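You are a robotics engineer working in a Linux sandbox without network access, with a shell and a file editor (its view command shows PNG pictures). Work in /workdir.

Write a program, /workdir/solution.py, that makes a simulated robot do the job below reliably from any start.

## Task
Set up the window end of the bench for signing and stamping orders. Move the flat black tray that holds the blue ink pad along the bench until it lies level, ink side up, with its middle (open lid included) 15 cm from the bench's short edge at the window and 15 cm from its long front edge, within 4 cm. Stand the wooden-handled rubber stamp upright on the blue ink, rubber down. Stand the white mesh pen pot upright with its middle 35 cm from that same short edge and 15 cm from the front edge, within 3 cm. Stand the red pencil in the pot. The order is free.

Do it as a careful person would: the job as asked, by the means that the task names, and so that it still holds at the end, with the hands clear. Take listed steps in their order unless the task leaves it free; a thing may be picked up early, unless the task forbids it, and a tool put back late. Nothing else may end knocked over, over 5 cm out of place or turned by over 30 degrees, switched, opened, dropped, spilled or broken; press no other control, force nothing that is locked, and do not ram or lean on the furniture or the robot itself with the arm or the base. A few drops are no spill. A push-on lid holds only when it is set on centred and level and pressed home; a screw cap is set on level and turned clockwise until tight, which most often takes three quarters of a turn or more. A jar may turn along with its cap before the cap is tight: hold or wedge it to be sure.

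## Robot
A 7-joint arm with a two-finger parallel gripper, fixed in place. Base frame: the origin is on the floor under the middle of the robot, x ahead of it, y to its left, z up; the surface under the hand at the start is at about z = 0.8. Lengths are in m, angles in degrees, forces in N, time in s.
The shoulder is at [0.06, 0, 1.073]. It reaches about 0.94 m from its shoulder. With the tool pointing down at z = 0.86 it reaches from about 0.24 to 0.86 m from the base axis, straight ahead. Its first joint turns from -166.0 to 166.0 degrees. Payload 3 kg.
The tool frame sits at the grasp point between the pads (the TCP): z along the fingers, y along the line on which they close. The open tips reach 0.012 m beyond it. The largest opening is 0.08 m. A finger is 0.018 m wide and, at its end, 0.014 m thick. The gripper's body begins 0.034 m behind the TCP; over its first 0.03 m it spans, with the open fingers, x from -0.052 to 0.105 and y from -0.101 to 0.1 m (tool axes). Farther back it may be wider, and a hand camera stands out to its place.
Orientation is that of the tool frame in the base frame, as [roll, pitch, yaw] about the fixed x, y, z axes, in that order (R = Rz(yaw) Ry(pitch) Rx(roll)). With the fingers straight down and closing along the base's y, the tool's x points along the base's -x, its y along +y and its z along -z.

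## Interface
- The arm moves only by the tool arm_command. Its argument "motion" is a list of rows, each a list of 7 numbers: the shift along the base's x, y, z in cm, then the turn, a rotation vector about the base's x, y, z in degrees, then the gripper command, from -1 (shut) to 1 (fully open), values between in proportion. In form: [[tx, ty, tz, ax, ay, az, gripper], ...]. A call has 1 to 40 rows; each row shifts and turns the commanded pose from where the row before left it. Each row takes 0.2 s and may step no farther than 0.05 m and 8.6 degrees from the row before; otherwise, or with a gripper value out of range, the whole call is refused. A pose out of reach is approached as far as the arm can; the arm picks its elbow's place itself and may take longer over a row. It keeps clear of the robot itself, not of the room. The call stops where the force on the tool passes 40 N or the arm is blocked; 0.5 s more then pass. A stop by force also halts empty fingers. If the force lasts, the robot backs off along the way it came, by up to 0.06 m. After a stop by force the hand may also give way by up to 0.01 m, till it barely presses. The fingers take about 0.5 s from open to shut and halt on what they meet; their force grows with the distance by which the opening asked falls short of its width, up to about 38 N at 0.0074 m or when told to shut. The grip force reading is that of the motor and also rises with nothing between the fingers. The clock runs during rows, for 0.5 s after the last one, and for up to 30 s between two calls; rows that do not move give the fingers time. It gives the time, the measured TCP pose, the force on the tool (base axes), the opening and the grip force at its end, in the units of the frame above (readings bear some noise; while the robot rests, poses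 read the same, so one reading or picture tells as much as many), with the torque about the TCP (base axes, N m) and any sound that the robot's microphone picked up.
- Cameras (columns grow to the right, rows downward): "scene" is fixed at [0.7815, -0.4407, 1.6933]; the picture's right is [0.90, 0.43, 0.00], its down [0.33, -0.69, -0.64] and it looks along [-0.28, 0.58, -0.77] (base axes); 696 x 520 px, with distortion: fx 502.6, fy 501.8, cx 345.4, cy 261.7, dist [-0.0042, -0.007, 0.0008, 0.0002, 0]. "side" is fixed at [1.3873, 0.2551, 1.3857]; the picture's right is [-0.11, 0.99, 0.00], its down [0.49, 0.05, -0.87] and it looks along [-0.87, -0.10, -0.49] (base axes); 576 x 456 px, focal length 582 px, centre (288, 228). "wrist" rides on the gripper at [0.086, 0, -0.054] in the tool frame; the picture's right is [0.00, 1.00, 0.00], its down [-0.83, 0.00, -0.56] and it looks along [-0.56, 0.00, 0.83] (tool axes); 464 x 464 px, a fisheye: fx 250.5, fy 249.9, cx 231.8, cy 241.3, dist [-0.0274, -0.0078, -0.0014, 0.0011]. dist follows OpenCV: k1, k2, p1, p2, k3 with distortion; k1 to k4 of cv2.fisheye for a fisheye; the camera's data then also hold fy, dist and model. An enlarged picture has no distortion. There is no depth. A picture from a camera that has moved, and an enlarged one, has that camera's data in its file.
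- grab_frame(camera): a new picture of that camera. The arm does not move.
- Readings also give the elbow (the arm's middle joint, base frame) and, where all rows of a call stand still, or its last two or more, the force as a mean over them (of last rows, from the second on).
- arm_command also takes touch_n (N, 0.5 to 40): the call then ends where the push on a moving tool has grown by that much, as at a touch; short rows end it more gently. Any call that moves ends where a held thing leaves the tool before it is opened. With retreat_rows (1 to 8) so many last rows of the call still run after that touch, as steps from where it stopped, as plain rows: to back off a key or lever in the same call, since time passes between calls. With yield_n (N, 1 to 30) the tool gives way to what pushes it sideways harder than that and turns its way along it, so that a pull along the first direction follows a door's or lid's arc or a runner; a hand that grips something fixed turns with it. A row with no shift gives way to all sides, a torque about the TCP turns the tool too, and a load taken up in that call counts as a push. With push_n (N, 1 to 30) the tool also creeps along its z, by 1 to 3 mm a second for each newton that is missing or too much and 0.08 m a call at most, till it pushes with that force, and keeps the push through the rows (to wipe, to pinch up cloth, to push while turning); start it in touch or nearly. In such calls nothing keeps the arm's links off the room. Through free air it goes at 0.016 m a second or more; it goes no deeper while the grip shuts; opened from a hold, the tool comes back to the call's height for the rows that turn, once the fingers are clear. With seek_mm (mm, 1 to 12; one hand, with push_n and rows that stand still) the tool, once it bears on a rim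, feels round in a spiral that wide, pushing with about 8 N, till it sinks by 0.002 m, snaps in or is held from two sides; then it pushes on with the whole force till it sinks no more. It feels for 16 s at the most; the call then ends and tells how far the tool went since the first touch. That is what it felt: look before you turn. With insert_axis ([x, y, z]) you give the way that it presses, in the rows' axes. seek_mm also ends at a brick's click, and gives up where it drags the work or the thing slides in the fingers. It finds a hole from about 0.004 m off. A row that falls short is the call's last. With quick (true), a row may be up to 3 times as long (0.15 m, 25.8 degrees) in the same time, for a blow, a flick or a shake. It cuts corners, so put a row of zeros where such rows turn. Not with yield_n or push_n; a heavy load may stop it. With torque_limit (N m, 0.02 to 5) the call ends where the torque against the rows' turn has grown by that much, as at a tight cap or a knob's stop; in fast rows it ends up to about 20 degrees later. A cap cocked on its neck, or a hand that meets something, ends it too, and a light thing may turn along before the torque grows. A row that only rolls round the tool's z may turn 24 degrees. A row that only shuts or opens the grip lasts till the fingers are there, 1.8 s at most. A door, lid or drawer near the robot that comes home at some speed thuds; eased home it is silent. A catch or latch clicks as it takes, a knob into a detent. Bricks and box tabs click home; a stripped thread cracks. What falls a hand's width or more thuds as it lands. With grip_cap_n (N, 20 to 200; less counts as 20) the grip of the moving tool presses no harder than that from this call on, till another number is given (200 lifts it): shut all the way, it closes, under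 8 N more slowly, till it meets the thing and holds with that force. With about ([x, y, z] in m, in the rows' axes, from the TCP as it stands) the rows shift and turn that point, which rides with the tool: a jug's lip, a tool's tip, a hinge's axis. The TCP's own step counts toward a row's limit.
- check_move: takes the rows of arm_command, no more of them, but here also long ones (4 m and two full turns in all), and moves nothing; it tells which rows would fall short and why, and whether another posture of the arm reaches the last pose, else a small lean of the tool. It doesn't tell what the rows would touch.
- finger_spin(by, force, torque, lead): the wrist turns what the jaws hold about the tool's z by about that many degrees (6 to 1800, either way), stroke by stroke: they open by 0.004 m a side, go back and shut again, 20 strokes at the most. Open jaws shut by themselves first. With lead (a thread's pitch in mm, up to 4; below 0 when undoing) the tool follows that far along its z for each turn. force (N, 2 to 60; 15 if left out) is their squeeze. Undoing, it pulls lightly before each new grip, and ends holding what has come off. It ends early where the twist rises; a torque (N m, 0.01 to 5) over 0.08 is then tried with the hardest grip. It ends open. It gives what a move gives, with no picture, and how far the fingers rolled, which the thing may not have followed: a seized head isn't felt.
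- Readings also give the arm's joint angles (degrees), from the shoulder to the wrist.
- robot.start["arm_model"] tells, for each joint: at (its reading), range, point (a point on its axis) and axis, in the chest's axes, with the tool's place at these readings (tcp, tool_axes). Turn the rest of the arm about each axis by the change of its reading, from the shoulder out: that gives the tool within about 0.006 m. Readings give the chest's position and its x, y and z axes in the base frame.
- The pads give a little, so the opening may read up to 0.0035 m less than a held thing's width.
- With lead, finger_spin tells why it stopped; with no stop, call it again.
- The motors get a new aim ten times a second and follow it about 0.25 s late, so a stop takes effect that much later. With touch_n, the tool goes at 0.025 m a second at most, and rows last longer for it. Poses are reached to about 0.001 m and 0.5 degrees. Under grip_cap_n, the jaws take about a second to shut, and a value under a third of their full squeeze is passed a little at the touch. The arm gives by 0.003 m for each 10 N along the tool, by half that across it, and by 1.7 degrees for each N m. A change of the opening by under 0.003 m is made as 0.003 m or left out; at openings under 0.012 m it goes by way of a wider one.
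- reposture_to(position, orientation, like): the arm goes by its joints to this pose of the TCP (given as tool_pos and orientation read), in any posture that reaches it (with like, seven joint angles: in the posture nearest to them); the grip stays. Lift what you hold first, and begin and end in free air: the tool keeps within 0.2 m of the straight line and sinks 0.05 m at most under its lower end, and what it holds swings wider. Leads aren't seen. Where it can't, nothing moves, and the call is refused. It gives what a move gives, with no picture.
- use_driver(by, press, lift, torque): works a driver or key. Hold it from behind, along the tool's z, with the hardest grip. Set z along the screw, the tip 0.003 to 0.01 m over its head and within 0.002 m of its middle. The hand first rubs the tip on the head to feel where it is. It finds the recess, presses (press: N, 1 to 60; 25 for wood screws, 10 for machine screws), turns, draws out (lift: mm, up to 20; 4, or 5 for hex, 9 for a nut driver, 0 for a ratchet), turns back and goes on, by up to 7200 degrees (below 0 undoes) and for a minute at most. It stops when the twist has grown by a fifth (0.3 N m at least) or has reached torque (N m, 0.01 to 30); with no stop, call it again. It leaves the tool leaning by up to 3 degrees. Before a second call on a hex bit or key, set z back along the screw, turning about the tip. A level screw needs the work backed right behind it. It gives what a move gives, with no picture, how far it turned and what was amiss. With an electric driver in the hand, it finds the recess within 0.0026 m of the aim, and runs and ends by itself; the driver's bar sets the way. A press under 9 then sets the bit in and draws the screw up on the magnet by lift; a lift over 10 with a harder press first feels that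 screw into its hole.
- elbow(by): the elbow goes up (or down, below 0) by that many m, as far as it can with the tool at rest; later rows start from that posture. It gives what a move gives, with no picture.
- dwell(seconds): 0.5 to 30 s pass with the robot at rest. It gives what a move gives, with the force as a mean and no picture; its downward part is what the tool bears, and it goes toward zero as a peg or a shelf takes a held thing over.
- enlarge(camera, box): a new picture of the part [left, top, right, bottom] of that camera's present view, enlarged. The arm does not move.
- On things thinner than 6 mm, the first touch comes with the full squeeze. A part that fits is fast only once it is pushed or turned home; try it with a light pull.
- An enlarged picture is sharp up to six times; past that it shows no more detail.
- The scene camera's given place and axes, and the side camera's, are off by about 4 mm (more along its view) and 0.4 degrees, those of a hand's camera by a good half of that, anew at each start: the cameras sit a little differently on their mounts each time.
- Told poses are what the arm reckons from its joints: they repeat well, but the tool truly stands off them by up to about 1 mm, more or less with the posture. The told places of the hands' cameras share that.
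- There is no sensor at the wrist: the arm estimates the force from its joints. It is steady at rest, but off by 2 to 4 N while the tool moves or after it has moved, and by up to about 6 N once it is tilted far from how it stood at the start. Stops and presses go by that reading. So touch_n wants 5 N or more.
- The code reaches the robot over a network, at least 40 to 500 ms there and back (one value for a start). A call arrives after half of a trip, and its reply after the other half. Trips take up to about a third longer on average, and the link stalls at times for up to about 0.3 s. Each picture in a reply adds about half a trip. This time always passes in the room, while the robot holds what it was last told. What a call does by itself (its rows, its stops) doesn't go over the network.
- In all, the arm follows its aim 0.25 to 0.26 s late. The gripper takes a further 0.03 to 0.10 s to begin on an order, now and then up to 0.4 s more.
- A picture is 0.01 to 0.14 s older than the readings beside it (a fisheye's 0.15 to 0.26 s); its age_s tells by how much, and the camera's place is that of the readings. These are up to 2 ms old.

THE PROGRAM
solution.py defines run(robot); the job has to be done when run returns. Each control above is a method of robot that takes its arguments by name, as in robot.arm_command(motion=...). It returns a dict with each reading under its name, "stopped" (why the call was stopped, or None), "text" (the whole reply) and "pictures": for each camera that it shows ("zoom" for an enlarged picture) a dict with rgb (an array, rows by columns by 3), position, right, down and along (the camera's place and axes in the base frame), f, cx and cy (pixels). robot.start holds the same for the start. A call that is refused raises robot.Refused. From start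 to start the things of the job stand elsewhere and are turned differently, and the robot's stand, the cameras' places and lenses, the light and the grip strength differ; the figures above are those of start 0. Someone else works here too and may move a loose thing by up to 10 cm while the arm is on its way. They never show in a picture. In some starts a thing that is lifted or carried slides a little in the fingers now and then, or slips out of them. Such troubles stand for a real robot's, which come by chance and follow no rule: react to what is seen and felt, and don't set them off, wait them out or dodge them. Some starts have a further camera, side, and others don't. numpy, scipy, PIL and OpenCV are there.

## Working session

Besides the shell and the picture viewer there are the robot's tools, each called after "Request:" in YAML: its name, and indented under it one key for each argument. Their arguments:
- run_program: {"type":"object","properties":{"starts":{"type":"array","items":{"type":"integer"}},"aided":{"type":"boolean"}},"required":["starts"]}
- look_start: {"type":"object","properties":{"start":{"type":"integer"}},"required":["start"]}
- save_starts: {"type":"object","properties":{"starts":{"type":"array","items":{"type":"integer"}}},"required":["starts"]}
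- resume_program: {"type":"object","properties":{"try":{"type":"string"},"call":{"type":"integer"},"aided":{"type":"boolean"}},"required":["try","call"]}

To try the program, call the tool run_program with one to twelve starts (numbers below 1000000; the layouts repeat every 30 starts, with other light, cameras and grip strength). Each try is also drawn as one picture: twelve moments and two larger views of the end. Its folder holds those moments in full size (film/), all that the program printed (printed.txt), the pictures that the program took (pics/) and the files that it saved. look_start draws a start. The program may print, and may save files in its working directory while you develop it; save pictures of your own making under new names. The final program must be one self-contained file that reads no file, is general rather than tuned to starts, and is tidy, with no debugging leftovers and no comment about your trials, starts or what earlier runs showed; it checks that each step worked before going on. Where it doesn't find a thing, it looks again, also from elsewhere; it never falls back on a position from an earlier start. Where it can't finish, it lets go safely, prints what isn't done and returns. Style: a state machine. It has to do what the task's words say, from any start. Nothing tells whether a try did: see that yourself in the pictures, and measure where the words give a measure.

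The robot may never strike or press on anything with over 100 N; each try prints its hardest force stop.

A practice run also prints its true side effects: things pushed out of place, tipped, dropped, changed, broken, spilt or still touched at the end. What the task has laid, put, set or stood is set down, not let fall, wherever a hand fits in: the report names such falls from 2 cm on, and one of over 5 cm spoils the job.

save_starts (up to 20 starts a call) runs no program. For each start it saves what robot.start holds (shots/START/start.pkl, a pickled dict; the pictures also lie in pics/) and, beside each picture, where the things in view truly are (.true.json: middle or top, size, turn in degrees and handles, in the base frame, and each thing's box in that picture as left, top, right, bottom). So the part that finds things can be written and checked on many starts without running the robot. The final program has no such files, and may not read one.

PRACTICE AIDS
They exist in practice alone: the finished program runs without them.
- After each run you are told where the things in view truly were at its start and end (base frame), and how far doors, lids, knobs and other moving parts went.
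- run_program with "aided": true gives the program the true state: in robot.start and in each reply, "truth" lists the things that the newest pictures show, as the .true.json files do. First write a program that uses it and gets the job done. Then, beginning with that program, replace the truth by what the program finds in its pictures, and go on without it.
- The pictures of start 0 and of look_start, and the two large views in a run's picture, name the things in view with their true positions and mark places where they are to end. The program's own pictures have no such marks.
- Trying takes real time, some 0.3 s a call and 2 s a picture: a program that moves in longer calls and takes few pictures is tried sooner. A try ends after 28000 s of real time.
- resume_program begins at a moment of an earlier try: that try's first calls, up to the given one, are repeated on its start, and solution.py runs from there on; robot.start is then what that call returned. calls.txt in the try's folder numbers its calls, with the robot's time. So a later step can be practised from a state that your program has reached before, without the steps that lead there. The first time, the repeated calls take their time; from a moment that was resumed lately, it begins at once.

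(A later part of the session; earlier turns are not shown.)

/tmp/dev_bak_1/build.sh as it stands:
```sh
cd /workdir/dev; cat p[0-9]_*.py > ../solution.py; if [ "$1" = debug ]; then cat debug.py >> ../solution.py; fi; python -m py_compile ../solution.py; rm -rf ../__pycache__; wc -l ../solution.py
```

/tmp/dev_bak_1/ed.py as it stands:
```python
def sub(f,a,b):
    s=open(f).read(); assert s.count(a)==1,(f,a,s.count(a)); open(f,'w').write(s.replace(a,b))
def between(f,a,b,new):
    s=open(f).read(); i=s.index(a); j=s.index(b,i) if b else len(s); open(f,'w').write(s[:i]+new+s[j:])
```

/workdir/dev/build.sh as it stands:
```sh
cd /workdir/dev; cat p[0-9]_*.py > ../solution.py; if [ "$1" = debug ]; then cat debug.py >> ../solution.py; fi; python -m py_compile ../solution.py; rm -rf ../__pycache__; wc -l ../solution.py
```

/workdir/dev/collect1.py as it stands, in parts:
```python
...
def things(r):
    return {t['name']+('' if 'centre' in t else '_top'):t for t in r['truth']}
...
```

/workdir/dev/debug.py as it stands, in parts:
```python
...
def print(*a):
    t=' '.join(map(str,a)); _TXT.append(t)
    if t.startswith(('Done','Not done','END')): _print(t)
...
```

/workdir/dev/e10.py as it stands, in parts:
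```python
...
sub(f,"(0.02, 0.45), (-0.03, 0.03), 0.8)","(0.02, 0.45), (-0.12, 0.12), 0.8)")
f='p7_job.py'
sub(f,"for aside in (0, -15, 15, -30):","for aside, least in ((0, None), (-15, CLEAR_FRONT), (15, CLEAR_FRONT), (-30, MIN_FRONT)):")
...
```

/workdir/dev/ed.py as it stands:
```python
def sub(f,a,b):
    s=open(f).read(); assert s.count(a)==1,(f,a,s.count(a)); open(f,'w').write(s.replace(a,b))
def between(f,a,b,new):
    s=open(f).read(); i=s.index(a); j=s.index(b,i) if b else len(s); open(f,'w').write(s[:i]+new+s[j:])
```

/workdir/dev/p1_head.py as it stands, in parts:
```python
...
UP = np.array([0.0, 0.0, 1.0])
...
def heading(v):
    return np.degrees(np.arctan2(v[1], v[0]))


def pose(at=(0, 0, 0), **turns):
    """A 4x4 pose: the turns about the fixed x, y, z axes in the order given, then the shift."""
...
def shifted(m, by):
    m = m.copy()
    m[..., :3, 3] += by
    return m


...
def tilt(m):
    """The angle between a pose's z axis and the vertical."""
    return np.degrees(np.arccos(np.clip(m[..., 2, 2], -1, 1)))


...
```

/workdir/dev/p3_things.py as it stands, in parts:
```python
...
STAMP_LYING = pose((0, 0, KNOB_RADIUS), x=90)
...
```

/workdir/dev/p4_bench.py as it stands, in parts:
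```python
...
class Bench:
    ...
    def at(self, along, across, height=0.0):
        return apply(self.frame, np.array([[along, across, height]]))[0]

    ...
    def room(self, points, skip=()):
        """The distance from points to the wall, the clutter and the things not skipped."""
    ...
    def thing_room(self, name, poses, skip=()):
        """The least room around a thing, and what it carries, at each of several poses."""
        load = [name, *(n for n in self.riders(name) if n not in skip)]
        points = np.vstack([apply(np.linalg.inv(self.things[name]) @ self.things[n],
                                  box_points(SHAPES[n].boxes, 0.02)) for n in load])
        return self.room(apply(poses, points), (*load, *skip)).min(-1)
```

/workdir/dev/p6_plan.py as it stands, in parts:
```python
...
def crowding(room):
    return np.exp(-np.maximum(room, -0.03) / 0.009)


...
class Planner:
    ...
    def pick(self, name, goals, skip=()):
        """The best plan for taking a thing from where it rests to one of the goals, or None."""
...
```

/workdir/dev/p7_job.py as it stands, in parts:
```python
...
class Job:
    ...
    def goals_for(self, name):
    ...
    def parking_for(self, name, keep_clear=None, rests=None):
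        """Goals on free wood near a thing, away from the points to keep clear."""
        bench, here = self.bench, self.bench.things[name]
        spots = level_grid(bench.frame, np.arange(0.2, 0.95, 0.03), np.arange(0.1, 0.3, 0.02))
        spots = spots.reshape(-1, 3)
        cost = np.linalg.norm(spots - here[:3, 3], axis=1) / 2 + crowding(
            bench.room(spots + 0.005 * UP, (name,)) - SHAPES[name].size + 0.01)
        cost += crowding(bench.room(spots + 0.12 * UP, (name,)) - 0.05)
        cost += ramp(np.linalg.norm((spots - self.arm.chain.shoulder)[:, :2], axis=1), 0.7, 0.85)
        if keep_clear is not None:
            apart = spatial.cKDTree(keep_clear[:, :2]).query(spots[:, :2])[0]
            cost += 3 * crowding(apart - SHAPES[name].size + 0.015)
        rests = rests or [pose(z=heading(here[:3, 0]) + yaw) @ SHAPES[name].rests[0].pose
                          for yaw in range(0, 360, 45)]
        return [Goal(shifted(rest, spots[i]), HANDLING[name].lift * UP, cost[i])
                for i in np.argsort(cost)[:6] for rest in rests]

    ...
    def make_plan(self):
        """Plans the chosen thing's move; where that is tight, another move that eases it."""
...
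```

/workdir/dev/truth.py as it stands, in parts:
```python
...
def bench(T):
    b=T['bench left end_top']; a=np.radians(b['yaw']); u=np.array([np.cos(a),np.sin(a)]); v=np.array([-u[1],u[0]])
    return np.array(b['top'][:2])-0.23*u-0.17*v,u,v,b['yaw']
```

```bash
cd /workdir/dev && grep -v -E "inspect|make_plan [a-z]|recover" ../runs/024_start44/dbg.txt | cut -c1-160 | head -90; python3 t33.py 024_start44 30
```

```text
0 find_bench None t=116 j=[53, 16, -9, 106, 3, 59, -2]
   edge 0.118 n3
   edge 0.117 n4
   edge 0.148 n5
   edge 0.000 n3
   edge 0.000 n3
   edge 0.004 n4
   edge 0.000 n4
   edge 0.071 n5
   edge 0.000 n5
   edge 0.138 n5
   edge 0.222 n5
   tray at [0.148, 0.151, 0.0] tilt 0 err [-2, 2, 0]
   stamp at [0.416, 0.236, 0.016] tilt 90 err [0, 1, 0]
   pot at [0.881, 0.142, 0.0] tilt 0 err [4, -2, 0]
   pencil at [0.978, 0.092, 0.004] tilt 0 err [4, -4, 0]
29 survey None t=147 j=[55, -20, -5, 141, -2, 58, 7]
make_plan (stamp): there is no room to take it
make_plan (stamp): there is no room to take it
make_plan (stamp): there is no room to take it
make_plan (stamp): there is no room to take it
make_plan (stamp): there is no room to take it
make_plan (stamp): there is no room to take it
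make_plan (stamp): there is no room to take it
   plan pot cost 0.10 room 39 to [0.35, 0.15, 0.0] tilt 0/0 n 23 cpu 0.5
93 approach pot t=237 j=[10, 30, -8, 84, 4, 67, -3]
101 grasp pot t=248 j=[-3, 28, 7, 100, -4, 52, -99]
   feel left 1.3 z 0.8827 f [-0.9, 0.6, 2.4]
   held gap 0.0050 nominal err [2, 1, -1]
     109 arm_command stopped in row 6: the held thing left the tool; the commanded pose is now the measured one [2.5, 19.9, 9.6, 117.7, -5.4, 42.5, -89.6]
carry (pot): stopped in row 6: the held thing left the tool; the commanded pose is now the measured one
112 review pot t=261 j=[2, 16, 10, 116, -4, 48, -90]
   pot at [0.817, 0.143, 0.0] tilt 0 err [3, 2, 0]
   plan pot cost 0.11 room 39 to [0.35, 0.15, 0.0] tilt 0/0 n 20 cpu 0.5
119 approach pot t=269 j=[9, 23, -1, 95, 0, 62, 0]
   pencil at [0.975, 0.084, 0.004] tilt 0 err [-4, -7, 0]
127 grasp pot t=276 j=[7, 28, -3, 101, 2, 52, 3]
   feel left 0.6 z 0.8834 f [-1.2, 0.2, 1.9]
   held gap 0.0053 nominal err [0, 2, 0]
carry (pot): it has slid in the fingers
   feel left 100.0 z 0.9084 f [-0.7, -0.4, 1.6]
141 review pot t=293 j=[17, 12, 1, 123, 0, 46, 18]
   pot at [0.647, 0.146, 0.0] tilt 0 err [2, 2, 0]
   plan pot cost 0.09 room 39 to [0.35, 0.15, 0.0] tilt 0/0 n 13 cpu 0.4
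148 approach pot t=299 j=[18, 9, 4, 115, -1, 56, 0]
155 grasp pot t=307 j=[15, 16, 3, 118, -1, 45, -11]
   feel left 0.9 z 0.8834 f [-0.1, -0.8, 0.7]
   held gap 0.0034 nominal err [0, 3, 0]
   held gap 0.0034 nominal err [0, 2, 0]
   held gap 0.0034 nominal err [-1, 2, 0]
168 place pot t=322 j=[34, 11, 14, 131, -5, 38, 21]
   feel left 0.7 z 0.8925 f [-0.8, -0.6, 0.8]
   feel left 24.5 z 0.8835 f [-0.3, 0.4, 2.4]
172 review pot t=330 j=[33, 3, 15, 128, -1, 50, 19]
   pot at [0.351, 0.151, 0.0] tilt 0 err [1, 2, 0]
   pencil at [0.973, 0.097, 0.004] tilt 0 err [4, 3, 0]
   plan pencil cost 0.52 room 51 to [0.92, 0.1, 0.0] tilt 0/0 n 4 cpu 1.2
179 approach pencil t=338 j=[1, 36, -8, 74, 5, 70, -3]
187 grasp pencil t=347 j=[-1, 60, -2, 56, 1, 64, -30]
   feel left 6.2 z 0.8126 f [-0.6, 0.9, 2.3]
   held gap 0.0067 nominal err [5, 3, 1]
   held gap 0.0067 nominal err [5, 3, 0]
197 place pencil t=360 j=[2, 52, -1, 73, 1, 55, -27]
   feel left 0.2 z 0.8727 f [-0.3, 0.3, 1.8]
   feel left 0.7 z 0.8200 f [-0.7, -0.5, 1.3]
   feel left 0.9 z 0.8124 f [-0.8, -0.2, 3.6]
202 review pencil t=372 j=[2, 46, -1, 72, 1, 62, -27]
   pencil at [0.919, 0.1, 0.004] tilt 0 err [5, 4, 0]
   plan pencil cost 1.64 room 15 to [0.34, 0.15, 0.08] tilt 12/54 n 34 cpu 0.3
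209 approach pencil t=378 j=[3, 30, -5, 84, 3, 67, -2]
217 grasp pencil t=386 j=[3, 59, -2, 56, -3, 76, -24]
   feel left 6.0 z 0.8142 f [-0.3, -0.7, 1.6]
   held gap 0.0058 nominal err [6, 2, 1]
   held gap 0.0058 nominal err [2, 6, 1]
     228 arm_command stopped in row 11: the held thing left the tool; the commanded pose is now the measured one [15.4, 21.9, 16.7, 128.5, -36.7, 31.3, -77.7]
carry (pencil): stopped in row 11: the held thing left the tool; the commanded pose is now the measured one
231 review pencil t=407 j=[13, 8, 23, 130, -23, 42, -87]
   pencil at [0.623, 0.151, 0.004] tilt 0 err [2, 1, 0]
   plan pencil cost 0.93 room 23 to [0.34, 0.15, 0.08] tilt 22/44 n 19 cpu 0.2
238 approach pencil t=416 j=[10, 8, 15, 116, -3, 56, 2]
246 grasp pencil t=427 j=[18, 22, 16, 124, -45, 41, -61]
   feel left 5.7 z 0.8150 f [-2.6, -0.2, 3.0]
   held gap 0.0056 nominal err [3, -3, 5]
   held gap 0.0056 nominal err [3, -2, 5]
   held gap 0.0056 nominal err [4, -3, -2]
259 place pencil t=445 j=[-4, 6, 50, 121, 44, 67, -117]
   feel left 0.9 z 0.9983 f [0.1, 0.1, 0.7]
   feel left 1.1 z 0.9481 f [0.1, 0.4, 2.2]
   feel left 0.8 z 0.9383 f [-1.9, 1.8, 3.9]
264 review pencil t=459 j=[-7, 13, 44, 118, 36, 69, -122]
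tray [0.149 0.15  0.   ] tilt 0.0 z-axis heading in bench 45.0
stamp [0.416 0.236 0.016] tilt 90.0 z-axis heading in bench 76.0
pot [0.876 0.142 0.   ] tilt 0.0 z-axis heading in bench 45.0
pencil [0.974 0.096 0.004] tilt 0.0 z-axis heading in bench 45.0
shoulder [ 0.418 -0.389  0.273]
direct None
0.23 0.0326 20.0 [ 0.081  0.332 -0.94 ] [-0.224 -0.913 -0.342] [ 42.  33.   0. 120. -28.   8.  38.]
0.25 0.0125 0.0 [-0.  0. -1.] [-0.238 -0.971  0.   ] [ 45.  36.   0. 108.   0.  37.  14.]
9.99 -0.0205 20.0 [ 0.081  0.332 -0.94 ] [0.224 0.913 0.342] [  42.   33.    0.  120.  -28.    8. -142.]
19.71 -0.0268 20.0 [-0.081 -0.332 -0.94 ] [-0.224 -0.913  0.342] [44. 45.  0. 87.  5. 67. 10.]
28.03 -0.036 0.0 [-0.  0. -1.] [-0.238 -0.971  0.   ] [44. 43.  0. 94.  0. 43. 13.]
28.03 -0.0452 0.0 [ 0. -0. -1.] [0.238 0.971 0.   ] [  45.   36.    0.  108.    0.   37. -166.]
28.03 -0.0787 0.0 [ 0. -0. -1.] [0.238 0.971 0.   ] [  44.   43.    0.   94.    0.   43. -167.]
28.09 -0.0651 20.0 [-0.081 -0.332 -0.94 ] [ 0.224  0.913 -0.342] [  44.   45.    0.   87.    5.   67. -170.]
inf -1.0 113.0 [-0.074 -0.916  0.393] [-0.968 -0.029 -0.25 ] [0. 0. 0. 0. 0. 0. 0.]
inf -1.0 78.0 [ 0.333 -0.92  -0.209] [-0.932 -0.286 -0.224] [0. 0. 0. 0. 0. 0. 0.]
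stamp (np.float64(3.03), np.float64(-0.0125), array([0.41 , 0.18 , 0.016]))
stamp (np.float64(1.91), np.float64(-0.0075), array([0.41 , 0.18 , 0.016]))
stamp (np.float64(0.95), np.float64(0.0125), array([0.41 , 0.18 , 0.016]))
stamp (np.float64(6.62), np.float64(-0.0205), array([0.38 , 0.2  , 0.016]))
stamp None
```

```bash
cd /workdir/dev && cat > t38.py <<'E'
from t25 import *
import time
name='stamp'
e=[e for e in L if e['state']=='inspect' and e['name']=='stamp' and e['n']>=int(sys.argv[2])][0]
b.things=dict(e['things']); j.name=name
hb=heading(b.frame[:3,0])
for t in (0.1,0.14,0.18):
  for s in (0.33,0.41,0.5):
    out=[]
    for k in range(0,360,45):
        b.things[name]=shifted(pose(z=hb+k+90)@STAMP_LYING,b.at(s,t))
        p=pl.pick(name,j.goals_for(name)); out.append('   --' if p is None else f'{p.room*1000:5.0f}')
    print(s,t,'knob heading 0..315:',*out)
E
python3 t38.py 024_start44 30
```

```text
0.33 0.1 knob heading 0..315:    12    -8    12     8    -2    11    -2   -16
0.41 0.1 knob heading 0..315:    12    -8   -25    17    17    16    -2   -16
0.5 0.1 knob heading 0..315:    12    12   -38    19    17    16   -16   -17
0.33 0.14 knob heading 0..315:    17   -28    --     5    -2     6    19    16
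0.41 0.14 knob heading 0..315:    17   -45    --    14    17    15    19    16
0.5 0.14 knob heading 0..315:    17   -28    --   -12    17    17    -2    16
0.33 0.18 knob heading 0..315:    -8   -55    --    --    -2     7    16    17
0.41 0.18 knob heading 0..315:   -12   -66    --     5    17    17     8    17
0.5 0.18 knob heading 0..315:     3   -61    --   -41    12    17     6    17
```

```bash
cd /workdir/dev && cat > t39.py <<'E'
from t25 import *
import time
name='stamp'
e=[e for e in L if e['state']=='inspect' and e['name']=='stamp' and e['n']>=int(sys.argv[2])][0]
j.name=name; hb=heading(b.frame[:3,0]); j.study=lambda *a:[]; j.view_bench=lambda *a:None
for s,t in eval(sys.argv[3]):
    out=[]
    for k in range(0,360,45):
        b.things=dict(e['things']); j.name=name
        b.things[name]=shifted(pose(z=hb+k+90)@STAMP_LYING,b.at(s,t))
        if b.thing_room(name,b.things[name][None])[0]<-0.03: out.append('    x '); continue
        try:
            j.make_plan(); p=j.plan; out.append(f"{p.room*1000:5.0f}{'L' if tilt(p.goal.pose)>80 else 'U' if j.name=='stamp' else 'o'}")
        except Setback: out.append('   -- ')
    print(s,t,'knob heading 0..315:',*out,flush=True)
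E
run(){ (python3 t39.py 024_start44 30 "[(0.3,0.28),(0.41,0.24),(0.41,0.28)]" >o0 & python3 t39.py 024_start44 30 "[(0.6,0.2),(0.6,0.25),(0.55,0.29)]" >o1; wait) 2>&1; cat o0 o1; }
time run
python3 - <<'E'
from ed import *
sub('p7_job.py',"cost += crowding(bench.room(spots + 0.12 * UP, (name,)) - 0.05)","cost += crowding(bench.room(spots + 0.12 * UP, (name,)) - (0.16 if rests else 0.05))")
E
time run
```

```text
0.3 0.28 knob heading 0..315:     9L    --     --     31L    --     44L    34L    12L
0.41 0.24 knob heading 0..315:    --     13L     8L    --     20L    13U    13U     8L
0.41 0.28 knob heading 0..315:    --      x     --     --      5L    36L    29L    -- 
0.6 0.2 knob heading 0..315:    12L    13L    27L    23L     8L    17U    17U    17U
0.6 0.25 knob heading 0..315:    --     --      9L    --     --     17L    17U    23L
0.55 0.29 knob heading 0..315:    --      x      x      x     --      8L    14L    12L
0.3 0.28 knob heading 0..315:    23L    31L    16L    31L    18L    44L    34L    24L
0.41 0.24 knob heading 0..315:    --     14L    14L    --     20L    13U    13U     8L
0.41 0.28 knob heading 0..315:    --      x     --     --     13L    37L    29L    12L
0.6 0.2 knob heading 0..315:    12L    13L    32L    23L     8L    17U    17U    17U
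0.6 0.25 knob heading 0..315:    --     --      9L    --     --     17L    17U    23L
0.55 0.29 knob heading 0..315:    --      x      x      x     --      8L    14L    12L
real	0m25.728s
user	0m47.724s
sys	0m0.907s

real	0m31.977s
user	0m58.773s
sys	0m0.791s
```

```bash
cd /workdir/dev && sh build.sh debug
```

```text
1662 ../solution.py
```

Request:
resume_program:
  try: "022_start44"
  call: 93
  aided: true

```text
start 44: the program ran to its end; ended at 517 s after 289 calls; force stops 0; side effects: none; picture: runs/025_start44/film.png
truly, at the start (base frame, m): ink pad middle [0.518, 0.18, 0.808], turned 21.0 degrees; bench left end top [0.325, 0.523, 0.8], turned -45.0 degrees; rubber stamp middle [0.525, 0.457, 0.839], turned 146.0 degrees; ink pad top [0.532, 0.147, 0.814], turned 21.0 degrees; pen pot middle [0.758, 0.047, 0.849], turned -22.0 degrees; pencil middle [0.792, -0.055, 0.804], turned -152.0 degrees
truly, at the end (base frame, m): ink pad middle [0.255, 0.57, 0.808], turned 75.0 degrees; bench left end top [0.325, 0.523, 0.8], turned -45.0 degrees; rubber stamp middle [0.287, 0.561, 0.853], turned -105.0 degrees; ink pad top [0.29, 0.561, 0.814], turned 75.0 degrees; pen pot middle [0.392, 0.429, 0.849], turned -19.0 degrees; pencil middle [0.386, 0.443, 0.875], turned -59.0 degrees; measuring jug middle [0.438, 0.792, 0.872], turned 155.0 degrees; wooden clapper middle [0.587, 0.757, 0.822], turned 48.0 degrees
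Done.
END t 516.9 tries {'stamp': 5, 'pot': 1, 'pencil': 5} cpu 21
```

```bash
cd /workdir/dev && grep -E "^[a-z_]+ \(|plan |stopped" ../runs/025_start44/dbg.txt | grep -v "make_plan [a-z]" | grep -v "arm_command" | cut -c1-130; cat res.py
```

```text
   plan stamp cost 0.75 room 14 to [0.41, 0.1, 0.02] tilt 0/0 n 23 cpu 1.1
   plan stamp cost 1.71 room 17 to [0.41, 0.1, 0.0] tilt 45/45 n 18 cpu 0.2
grasp (stamp): stopped in row 3: the held thing left the tool; the commanded pose is now the measured one
   plan stamp cost 1.90 room 16 to [0.41, 0.1, 0.0] tilt 43/48 n 22 cpu 0.2
   plan stamp cost 0.24 room 17 to [0.18, 0.17, 0.01] tilt 0/0 n 11 cpu 0.8
   plan pot cost 0.12 room 65 to [0.35, 0.15, 0.0] tilt 0/0 n 23 cpu 0.3
   plan pencil cost 0.53 room 41 to [0.89, 0.1, 0.0] tilt 0/0 n 14 cpu 0.8
carry (pencil): stopped in row 7: the held thing left the tool; the commanded pose is now the measured one
   plan pencil cost 0.93 room 23 to [0.33, 0.16, 0.08] tilt 32/34 n 30 cpu 0.2
carry (pencil): stopped in row 8: the held thing left the tool; the commanded pose is now the measured one
   plan pencil cost 0.95 room 24 to [0.33, 0.16, 0.08] tilt 22/44 n 23 cpu 0.2
import sys,glob,re,os
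for run in sorted(glob.glob(f'/workdir/runs/{sys.argv[1]}_*'),key=lambda d:int(d.split('start')[1])):
    f=run+'/dbg.txt'
    if not os.path.exists(f): print(run,open(run+'/printed.txt').read()[-600:]); continue
    print('==',os.path.basename(run)); L=open(f).read().split('\n'); last=''
    for l in L:
        if re.match(r'\d+ \w+ ',l): last=l.split()[0]
        m=re.search(r'nominal err (\[.*\])',l)
        if re.match(r'[a-z_]+ \(',l) or 'sound' in l or (m and max(map(abs,eval(m.group(1))))>5) or (len(sys.argv)>2 and ('plan ' in l and 'make_' not in l or 'edge' in l)) or l.startswith(('Not','END')): print('  ',last,l.strip()[:130])
```

Request:
run_program:
  starts: [60,61,63,64,65,66,67,69,70,71]
  aided: true

```text
start 60: the program ran to its end; ended at 304 s after 189 calls; force stops 0; side effects: none; picture: runs/026_start60/film.png
truly, at the start (base frame, m): ink pad middle [0.475, 0.217, 0.808], turned 157.0 degrees; bench left end top [0.29, 0.488, 0.8], turned -45.0 degrees; rubber stamp middle [0.362, 0.327, 0.839], turned 142.0 degrees; ink pad top [0.489, 0.25, 0.814], turned 157.0 degrees; pen pot middle [0.653, 0.19, 0.849], turned -35.0 degrees; pencil middle [0.787, -0.061, 0.804], turned 171.0 degrees; measuring jug middle [0.403, 0.757, 0.872], turned 155.0 degrees
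truly, at the end (base frame, m): ink pad middle [0.225, 0.528, 0.808], turned 150.0 degrees; bench left end top [0.29, 0.488, 0.8], turned -45.0 degrees; rubber stamp middle [0.239, 0.557, 0.853], turned 150.0 degrees; ink pad top [0.243, 0.559, 0.814], turned 150.0 degrees; pen pot middle [0.362, 0.382, 0.849], turned -36.0 degrees; pencil middle [0.35, 0.393, 0.876], turned 141.0 degrees; measuring jug middle [0.403, 0.757, 0.872], turned 155.0 degrees; wooden clapper middle [0.551, 0.721, 0.822], turned 48.0 degrees
truly, parts that move: water mist bottle trigger turns from 0 (shut) to 20 (open) degrees: -0 at the start, -0 to -0 on the way, -0 at the end
Done.
END t 303.6 tries {'stamp': 1, 'tray': 1, 'pot': 1, 'pencil': 3} cpu 19

start 61: the program ran to its end; ended at 247 s after 164 calls; force stops 0; side effects: none; picture: runs/026_start61/film.png
truly, at the start (base frame, m): ink pad middle [0.521, 0.267, 0.808], turned 23.0 degrees; bench left end top [0.29, 0.559, 0.8], turned -45.0 degrees; rubber stamp middle [0.37, 0.357, 0.839], turned -13.0 degrees; ink pad top [0.535, 0.233, 0.814], turned 23.0 degrees; pen pot middle [0.597, 0.095, 0.849], turned -77.0 degrees; pencil middle [0.727, -0.056, 0.804], turned 150.0 degrees
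truly, at the end (base frame, m): ink pad middle [0.215, 0.599, 0.808], turned 90.0 degrees; bench left end top [0.29, 0.559, 0.8], turned -45.0 degrees; rubber stamp middle [0.25, 0.597, 0.853], turned 85.0 degrees; ink pad top [0.251, 0.599, 0.814], turned 90.0 degrees; pen pot middle [0.358, 0.456, 0.849], turned -77.0 degrees; pencil middle [0.345, 0.466, 0.876], turned 137.0 degrees; measuring jug middle [0.403, 0.827, 0.872], turned 155.0 degrees; wooden clapper middle [0.551, 0.792, 0.822], turned 48.0 degrees
truly, parts that move: water mist bottle trigger turns from 0 (shut) to 20 (open) degrees: -0 at the start, -0 to -0 on the way, -0 at the end
Done.
END t 246.4 tries {'stamp': 1, 'tray': 1, 'pot': 1, 'pencil': 1} cpu 28

start 63: the program ran to its end; ended at 276 s after 198 calls; force stops 0; side effects: none; picture: runs/026_start63/film.png
truly, at the start (base frame, m): ink pad middle [0.503, 0.188, 0.808], turned -139.0 degrees; bench left end top [0.325, 0.523, 0.8], turned -45.0 degrees; rubber stamp middle [0.462, 0.33, 0.839], turned 57.0 degrees; ink pad top [0.479, 0.215, 0.814], turned -139.0 degrees; pen pot middle [0.754, -0.028, 0.849], turned 141.0 degrees; pencil middle [0.901, -0.052, 0.804], turned 125.0 degrees
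truly, at the end (base frame, m): ink pad middle [0.26, 0.559, 0.808], turned -105.0 degrees; bench left end top [0.325, 0.523, 0.8], turned -45.0 degrees; rubber stamp middle [0.228, 0.568, 0.853], turned 75.0 degrees; ink pad top [0.225, 0.568, 0.814], turned -105.0 degrees; pen pot middle [0.398, 0.418, 0.849], turned 144.0 degrees; pencil middle [0.382, 0.422, 0.876], turned 162.0 degrees; measuring jug middle [0.438, 0.792, 0.872], turned 155.0 degrees; wooden clapper middle [0.587, 0.757, 0.822], turned 48.0 degrees
truly, parts that move: water mist bottle trigger turns from 0 (shut) to 20 (open) degrees: -0 at the start, -0 to -0 on the way, -0 at the end
Done.
END t 275.8 tries {'stamp': 3, 'tray': 1, 'pot': 1, 'pencil': 1} cpu 32

start 64: the program ran to its end; ended at 304 s after 207 calls; force stops 0; side effects: none; picture: runs/026_start64/film.png
truly, at the start (base frame, m): ink pad middle [0.62, -0.248, 0.808], turned 165.0 degrees; bench left end top [0.6, 0.14, 0.8], turned -90.0 degrees; rubber stamp middle [0.805, 0.014, 0.839], turned -73.0 degrees; ink pad top [0.629, -0.213, 0.814], turned 165.0 degrees; pen pot middle [0.5, -0.564, 0.849], turned -27.0 degrees; pencil middle [0.54, -0.451, 0.804], turned -158.0 degrees
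truly, at the end (base frame, m): ink pad middle [0.582, 0.22, 0.808], turned -150.0 degrees; bench left end top [0.6, 0.14, 0.8], turned -90.0 degrees; rubber stamp middle [0.566, 0.248, 0.853], turned 29.0 degrees; ink pad top [0.564, 0.251, 0.814], turned -150.0 degrees; pen pot middle [0.583, 0.018, 0.849], turned -30.0 degrees; pencil middle [0.588, 0.032, 0.875], turned -100.0 degrees; measuring jug middle [0.87, 0.25, 0.872], turned 110.0 degrees; wooden clapper middle [0.95, 0.12, 0.822], turned 3.0 degrees
truly, parts that move: water mist bottle trigger turns from 0 (shut) to 20 (open) degrees: -0 at the start, -0 to -0 on the way, -0 at the end
Done.
END t 303.9 tries {'tray': 1, 'stamp': 2, 'pot': 1, 'pencil': 1} cpu 25

start 65: the program ran to its end; ended at 242 s after 170 calls; force stops 0; side effects: none; picture: runs/026_start65/film.png
truly, at the start (base frame, m): ink pad middle [0.594, 0.205, 0.808], turned 135.0 degrees; bench left end top [0.36, 0.488, 0.8], turned -45.0 degrees; rubber stamp middle [0.457, 0.489, 0.839], turned -71.0 degrees; ink pad top [0.62, 0.231, 0.814], turned 135.0 degrees; pen pot middle [0.674, 0.101, 0.849], turned 40.0 degrees; pencil middle [0.74, 0.009, 0.804], turned -154.0 degrees
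truly, at the end (base frame, m): ink pad middle [0.293, 0.529, 0.808], turned -150.0 degrees; bench left end top [0.36, 0.488, 0.8], turned -45.0 degrees; rubber stamp middle [0.276, 0.558, 0.853], turned -150.0 degrees; ink pad top [0.275, 0.56, 0.814], turned -150.0 degrees; pen pot middle [0.436, 0.387, 0.849], turned 42.0 degrees; pencil middle [0.425, 0.398, 0.875], turned -44.0 degrees; measuring jug middle [0.473, 0.757, 0.872], turned 155.0 degrees; wooden clapper middle [0.622, 0.721, 0.822], turned 48.0 degrees
truly, parts that move: water mist bottle trigger turns from 0 (shut) to 20 (open) degrees: -0 at the start, -0 to -0 on the way, -0 at the end
Done.
END t 241.9 tries {'tray': 1, 'stamp': 1, 'pot': 1, 'pencil': 1} cpu 17

start 66: the program ran to its end; ended at 237 s after 164 calls; force stops 0; side effects: none; picture: runs/026_start66/film.png
truly, at the start (base frame, m): ink pad middle [0.503, 0.274, 0.808], turned 4.0 degrees; bench left end top [0.361, 0.488, 0.8], turned -45.0 degrees; rubber stamp middle [0.395, 0.467, 0.839], turned 41.0 degrees; ink pad top [0.506, 0.238, 0.814], turned 4.0 degrees; pen pot middle [0.689, 0.161, 0.849], turned 30.0 degrees; pencil middle [0.684, 0.01, 0.804], turned 122.0 degrees
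truly, at the end (base frame, m): ink pad middle [0.288, 0.531, 0.808], turned 75.0 degrees; bench left end top [0.361, 0.488, 0.8], turned -45.0 degrees; rubber stamp middle [0.322, 0.523, 0.853], turned 74.0 degrees; ink pad top [0.323, 0.522, 0.814], turned 75.0 degrees; pen pot middle [0.43, 0.388, 0.849], turned 30.0 degrees; pencil middle [0.422, 0.402, 0.876], turned 122.0 degrees; measuring jug middle [0.474, 0.757, 0.872], turned 155.0 degrees; wooden clapper middle [0.622, 0.721, 0.822], turned 48.0 degrees
truly, parts that move: water mist bottle trigger turns from 0 (shut) to 20 (open) degrees: -0 at the start, -0 to -0 on the way, -0 at the end
Done.
END t 236.4 tries {'stamp': 1, 'tray': 1, 'pot': 1, 'pencil': 1} cpu 24

start 67: the program ran to its end; ended at 296 s after 175 calls; force stops 0; side effects: none; picture: runs/026_start67/film.png
truly, at the start (base frame, m): ink pad middle [0.544, 0.305, 0.808], turned -22.0 degrees; bench left end top [0.361, 0.559, 0.8], turned -45.0 degrees; rubber stamp middle [0.542, 0.513, 0.839], turned -3.0 degrees; ink pad top [0.531, 0.272, 0.814], turned -22.0 degrees; pen pot middle [0.648, 0.17, 0.849], turned -51.0 degrees; pencil middle [0.82, 0.048, 0.804], turned 67.0 degrees
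truly, at the end (base frame, m): ink pad middle [0.289, 0.602, 0.808], turned -75.0 degrees; bench left end top [0.361, 0.559, 0.8], turned -45.0 degrees; rubber stamp middle [0.255, 0.592, 0.853], turned 104.0 degrees; ink pad top [0.254, 0.593, 0.814], turned -75.0 degrees; pen pot middle [0.43, 0.459, 0.849], turned -50.0 degrees; pencil middle [0.444, 0.465, 0.875], turned -166.0 degrees; measuring jug middle [0.474, 0.827, 0.872], turned 155.0 degrees; wooden clapper middle [0.622, 0.792, 0.822], turned 48.0 degrees
truly, parts that move: water mist bottle trigger turns from 0 (shut) to 20 (open) degrees: -0 at the start, -0 to -0 on the way, -0 at the end
Done.
END t 295.7 tries {'tray': 1, 'stamp': 1, 'pot': 1, 'pencil': 1} cpu 19

start 69: the program ran to its end; ended at 264 s after 165 calls; force stops 0; side effects: none; picture: runs/026_start69/film.png
truly, at the start (base frame, m): ink pad middle [0.531, 0.204, 0.808], turned -67.0 degrees; bench left end top [0.36, 0.488, 0.8], turned -45.0 degrees; rubber stamp middle [0.462, 0.528, 0.839], turned -43.0 degrees; ink pad top [0.498, 0.19, 0.814], turned -67.0 degrees; pen pot middle [0.66, 0.081, 0.849], turned -56.0 degrees; pencil middle [0.723, -0.016, 0.804], turned -150.0 degrees
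truly, at the end (base frame, m): ink pad middle [0.294, 0.527, 0.808], turned -90.0 degrees; bench left end top [0.36, 0.488, 0.8], turned -45.0 degrees; rubber stamp middle [0.26, 0.526, 0.853], turned -92.0 degrees; ink pad top [0.258, 0.527, 0.814], turned -90.0 degrees; pen pot middle [0.431, 0.381, 0.849], turned -48.0 degrees; pencil middle [0.426, 0.396, 0.875], turned -63.0 degrees; measuring jug middle [0.473, 0.757, 0.872], turned 155.0 degrees; wooden clapper middle [0.622, 0.721, 0.822], turned 48.0 degrees
truly, parts that move: water mist bottle trigger turns from 0 (shut) to 20 (open) degrees: -0 at the start, -0 to -0 on the way, -0 at the end
Done.
END t 263.3 tries {'tray': 1, 'stamp': 1, 'pot': 1, 'pencil': 1} cpu 20

start 70: the program ran to its end; ended at 305 s after 210 calls; force stops 0; side effects: none; picture: runs/026_start70/film.png
truly, at the start (base frame, m): ink pad middle [0.466, 0.188, 0.808], turned 80.0 degrees; bench left end top [0.29, 0.488, 0.8], turned -45.0 degrees; rubber stamp middle [0.496, 0.429, 0.839], turned 2.0 degrees; ink pad top [0.502, 0.182, 0.814], turned 80.0 degrees; pen pot middle [0.743, 0.089, 0.849], turned 137.0 degrees; pencil middle [0.69, -0.045, 0.804], turned -101.0 degrees
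truly, at the end (base frame, m): ink pad middle [0.216, 0.529, 0.808], turned 75.0 degrees; bench left end top [0.29, 0.488, 0.8], turned -45.0 degrees; rubber stamp middle [0.255, 0.523, 0.853], turned 76.0 degrees; ink pad top [0.251, 0.519, 0.814], turned 75.0 degrees; pen pot middle [0.362, 0.385, 0.849], turned 136.0 degrees; pencil middle [0.354, 0.398, 0.875], turned -63.0 degrees; measuring jug middle [0.403, 0.757, 0.872], turned 155.0 degrees; wooden clapper middle [0.551, 0.721, 0.822], turned 48.0 degrees
truly, parts that move: water mist bottle trigger turns from 0 (shut) to 20 (open) degrees: -0 at the start, -0 to -0 on the way, -0 at the end
Done.
END t 304.4 tries {'tray': 1, 'stamp': 2, 'pot': 2, 'pencil': 1} cpu 22

start 71: the program ran to its end; ended at 292 s after 194 calls; force stops 0; side effects: none; picture: runs/026_start71/film.png
truly, at the start (base frame, m): ink pad middle [0.625, 0.15, 0.808], turned 58.0 degrees; bench left end top [0.361, 0.559, 0.8], turned -45.0 degrees; rubber stamp middle [0.468, 0.247, 0.839], turned -120.0 degrees; ink pad top [0.655, 0.132, 0.814], turned 58.0 degrees; pen pot middle [0.765, 0.006, 0.849], turned -149.0 degrees; pencil middle [0.873, 0.059, 0.804], turned 143.0 degrees
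truly, at the end (base frame, m): ink pad middle [0.3, 0.602, 0.808], turned 90.0 degrees; bench left end top [0.361, 0.559, 0.8], turned -45.0 degrees; rubber stamp middle [0.335, 0.607, 0.853], turned -92.0 degrees; ink pad top [0.336, 0.602, 0.814], turned 90.0 degrees; pen pot middle [0.439, 0.46, 0.849], turned -163.0 degrees; pencil middle [0.436, 0.477, 0.876], turned 118.0 degrees; measuring jug middle [0.474, 0.827, 0.872], turned 155.0 degrees; wooden clapper middle [0.622, 0.792, 0.822], turned 48.0 degrees
truly, parts that move: water mist bottle trigger turns from 0 (shut) to 20 (open) degrees: -0 at the start, -0 to -0 on the way, -0 at the end
Done.
END t 291.6 tries {'stamp': 1, 'tray': 1, 'pot': 1, 'pencil': 3} cpu 26
```

```bash
cd /workdir/dev && python3 res.py 026 v | grep -v edge
```

```text
== 026_start60
   34 plan stamp cost 0.41 room 17 to [0.54, 0.14, 0.01] tilt 0/0 n 7 cpu 2.3
   63 plan tray cost 0.20 room 29 to [0.15, 0.15, 0.0] tilt 0/0 n 18 cpu 0.1
   94 plan pot cost 0.01 room 47 to [0.35, 0.15, 0.0] tilt 0/0 n 15 cpu 0.2
   127 plan pencil cost 1.21 room 24 to [0.34, 0.15, 0.08] tilt 22/44 n 33 cpu 0.4
   136 grasp (pencil): stopped in row 2: the held thing left the tool; the commanded pose is now the measured one
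   150 plan pencil cost 1.21 room 21 to [0.34, 0.15, 0.08] tilt 12/54 n 33 cpu 0.2
   189 END t 303.6 tries {'stamp': 1, 'tray': 1, 'pot': 1, 'pencil': 3} cpu 19
== 026_start61
   33 plan stamp cost 0.40 room 17 to [0.63, 0.11, 0.01] tilt 0/0 n 10 cpu 6.5
   62 plan tray cost 0.20 room 22 to [0.15, 0.15, 0.0] tilt 0/0 n 17 cpu 0.2
   94 plan pot cost 0.19 room 30 to [0.35, 0.15, 0.0] tilt 0/0 n 19 cpu 1.4
   102 held gap 0.0024 nominal err [1, 4, 24]
   102 held gap 0.0024 nominal err [1, 3, 24]
   125 plan pencil cost 1.27 room 24 to [0.34, 0.14, 0.08] tilt 22/44 n 33 cpu 1.0
   164 END t 246.4 tries {'stamp': 1, 'tray': 1, 'pot': 1, 'pencil': 1} cpu 28
== 026_start63
   33 plan stamp cost 0.58 room 17 to [0.55, 0.06, 0.01] tilt 0/0 n 6 cpu 2.3
   41 grasp (stamp): stopped in row 3: the held thing left the tool; the commanded pose is now the measured one
   58 plan stamp cost 0.60 room 17 to [0.55, 0.06, 0.01] tilt 0/0 n 6 cpu 5.7
   87 plan tray cost 0.16 room 24 to [0.15, 0.15, 0.0] tilt 0/0 n 19 cpu 0.1
   118 plan pot cost 0.20 room 18 to [0.35, 0.15, 0.0] tilt 0/0 n 24 cpu 1.5
   156 plan pencil cost 1.39 room 12 to [0.34, 0.15, 0.08] tilt 22/44 n 36 cpu 0.8
   198 END t 275.8 tries {'stamp': 3, 'tray': 1, 'pot': 1, 'pencil': 1} cpu 32
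== 026_start64
   33 plan tray cost 0.14 room 18 to [0.15, 0.15, 0.0] tilt 0/0 n 19 cpu 0.2
   64 plan stamp cost 1.50 room 9 to [0.29, 0.28, 0.0] tilt 30/30 n 8 cpu 2.5
   96 plan stamp cost 0.39 room 17 to [0.12, 0.13, 0.01] tilt 15/15 n 11 cpu 0.3
   130 plan pot cost 0.25 room 17 to [0.35, 0.15, 0.0] tilt 0/0 n 25 cpu 2.2
   165 plan pencil cost 0.99 room 23 to [0.34, 0.15, 0.08] tilt 22/44 n 28 cpu 0.2
   207 END t 303.9 tries {'tray': 1, 'stamp': 2, 'pot': 1, 'pencil': 1} cpu 25
== 026_start65
   32 plan tray cost 0.34 room 21 to [0.15, 0.15, 0.0] tilt 0/0 n 16 cpu 0.3
   64 plan stamp cost 0.26 room 17 to [0.12, 0.16, 0.01] tilt 0/0 n 13 cpu 0.3
   97 plan pot cost 0.11 room 69 to [0.35, 0.15, 0.0] tilt 0/0 n 16 cpu 0.6
   129 plan pencil cost 1.40 room 21 to [0.33, 0.15, 0.08] tilt 12/54 n 34 cpu 0.5
   170 END t 241.9 tries {'tray': 1, 'stamp': 1, 'pot': 1, 'pencil': 1} cpu 17
== 026_start66
   32 plan stamp cost 0.28 room 17 to [0.51, 0.1, 0.01] tilt 0/0 n 12 cpu 6.2
   65 plan tray cost 0.18 room 24 to [0.15, 0.15, 0.0] tilt 0/0 n 12 cpu 0.1
   96 plan pot cost 0.02 room 54 to [0.35, 0.15, 0.0] tilt 0/0 n 15 cpu 0.2
   128 plan pencil cost 1.11 room 24 to [0.34, 0.15, 0.08] tilt 22/44 n 26 cpu 1.3
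   164 END t 236.4 tries {'stamp': 1, 'tray': 1, 'pot': 1, 'pencil': 1} cpu 24
== 026_start67
   32 plan tray cost 0.10 room 29 to [0.15, 0.15, 0.0] tilt 0/0 n 16 cpu 0.2
   63 plan stamp cost 0.52 room 17 to [0.13, 0.12, 0.01] tilt 15/15 n 17 cpu 0.3
   103 plan pot cost 0.12 room 58 to [0.35, 0.15, 0.0] tilt 0/0 n 16 cpu 0.7
   134 plan pencil cost 1.17 room 17 to [0.36, 0.16, 0.08] tilt 32/34 n 36 cpu 0.9
   175 END t 295.7 tries {'tray': 1, 'stamp': 1, 'pot': 1, 'pencil': 1} cpu 19
== 026_start69
   32 plan tray cost 0.18 room 19 to [0.15, 0.15, 0.0] tilt 0/0 n 16 cpu 0.2
   66 plan stamp cost 0.30 room 17 to [0.13, 0.13, 0.01] tilt 0/0 n 10 cpu 0.5
   95 plan pot cost 0.13 room 55 to [0.35, 0.15, 0.0] tilt 0/0 n 17 cpu 0.8
   103 held gap 0.0023 nominal err [2, 2, 24]
   125 plan pencil cost 1.35 room 21 to [0.34, 0.15, 0.08] tilt 12/54 n 30 cpu 0.4
   165 END t 263.3 tries {'tray': 1, 'stamp': 1, 'pot': 1, 'pencil': 1} cpu 20
== 026_start70
   33 plan tray cost 0.10 room 42 to [0.15, 0.15, 0.0] tilt 0/0 n 19 cpu 0.2
   65 plan stamp cost 1.07 room 8 to [0.35, 0.24, 0.0] tilt 25/25 n 4 cpu 3.4
   97 plan stamp cost 0.20 room 17 to [0.18, 0.17, 0.01] tilt 0/0 n 11 cpu 0.3
   126 plan pot cost 0.03 room 28 to [0.35, 0.15, 0.0] tilt 0/0 n 21 cpu 0.2
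   126 approach (pot): it has moved
   140 plan pot cost 0.02 room 38 to [0.35, 0.15, 0.0] tilt 0/0 n 19 cpu 0.3
   171 plan pencil cost 1.04 room 23 to [0.34, 0.15, 0.08] tilt 32/34 n 30 cpu 1.0
   210 END t 304.4 tries {'tray': 1, 'stamp': 2, 'pot': 2, 'pencil': 1} cpu 22
== 026_start71
   32 plan stamp cost 0.49 room 17 to [0.74, 0.07, 0.01] tilt 0/0 n 10 cpu 3.6
   61 plan tray cost 0.12 room 27 to [0.15, 0.15, 0.0] tilt 0/0 n 23 cpu 0.1
   97 plan pot cost 0.23 room 19 to [0.35, 0.15, 0.0] tilt 0/0 n 24 cpu 2.2
   132 plan pencil cost 1.10 room 24 to [0.34, 0.15, 0.08] tilt 22/44 n 31 cpu 0.9
   140 carry (pencil): stopped in row 8: the held thing left the tool; the commanded pose is now the measured one
   158 plan pencil cost 1.17 room 23 to [0.34, 0.16, 0.08] tilt 32/34 n 30 cpu 0.8
   194 END t 291.6 tries {'stamp': 1, 'tray': 1, 'pot': 1, 'pencil': 3} cpu 26
```

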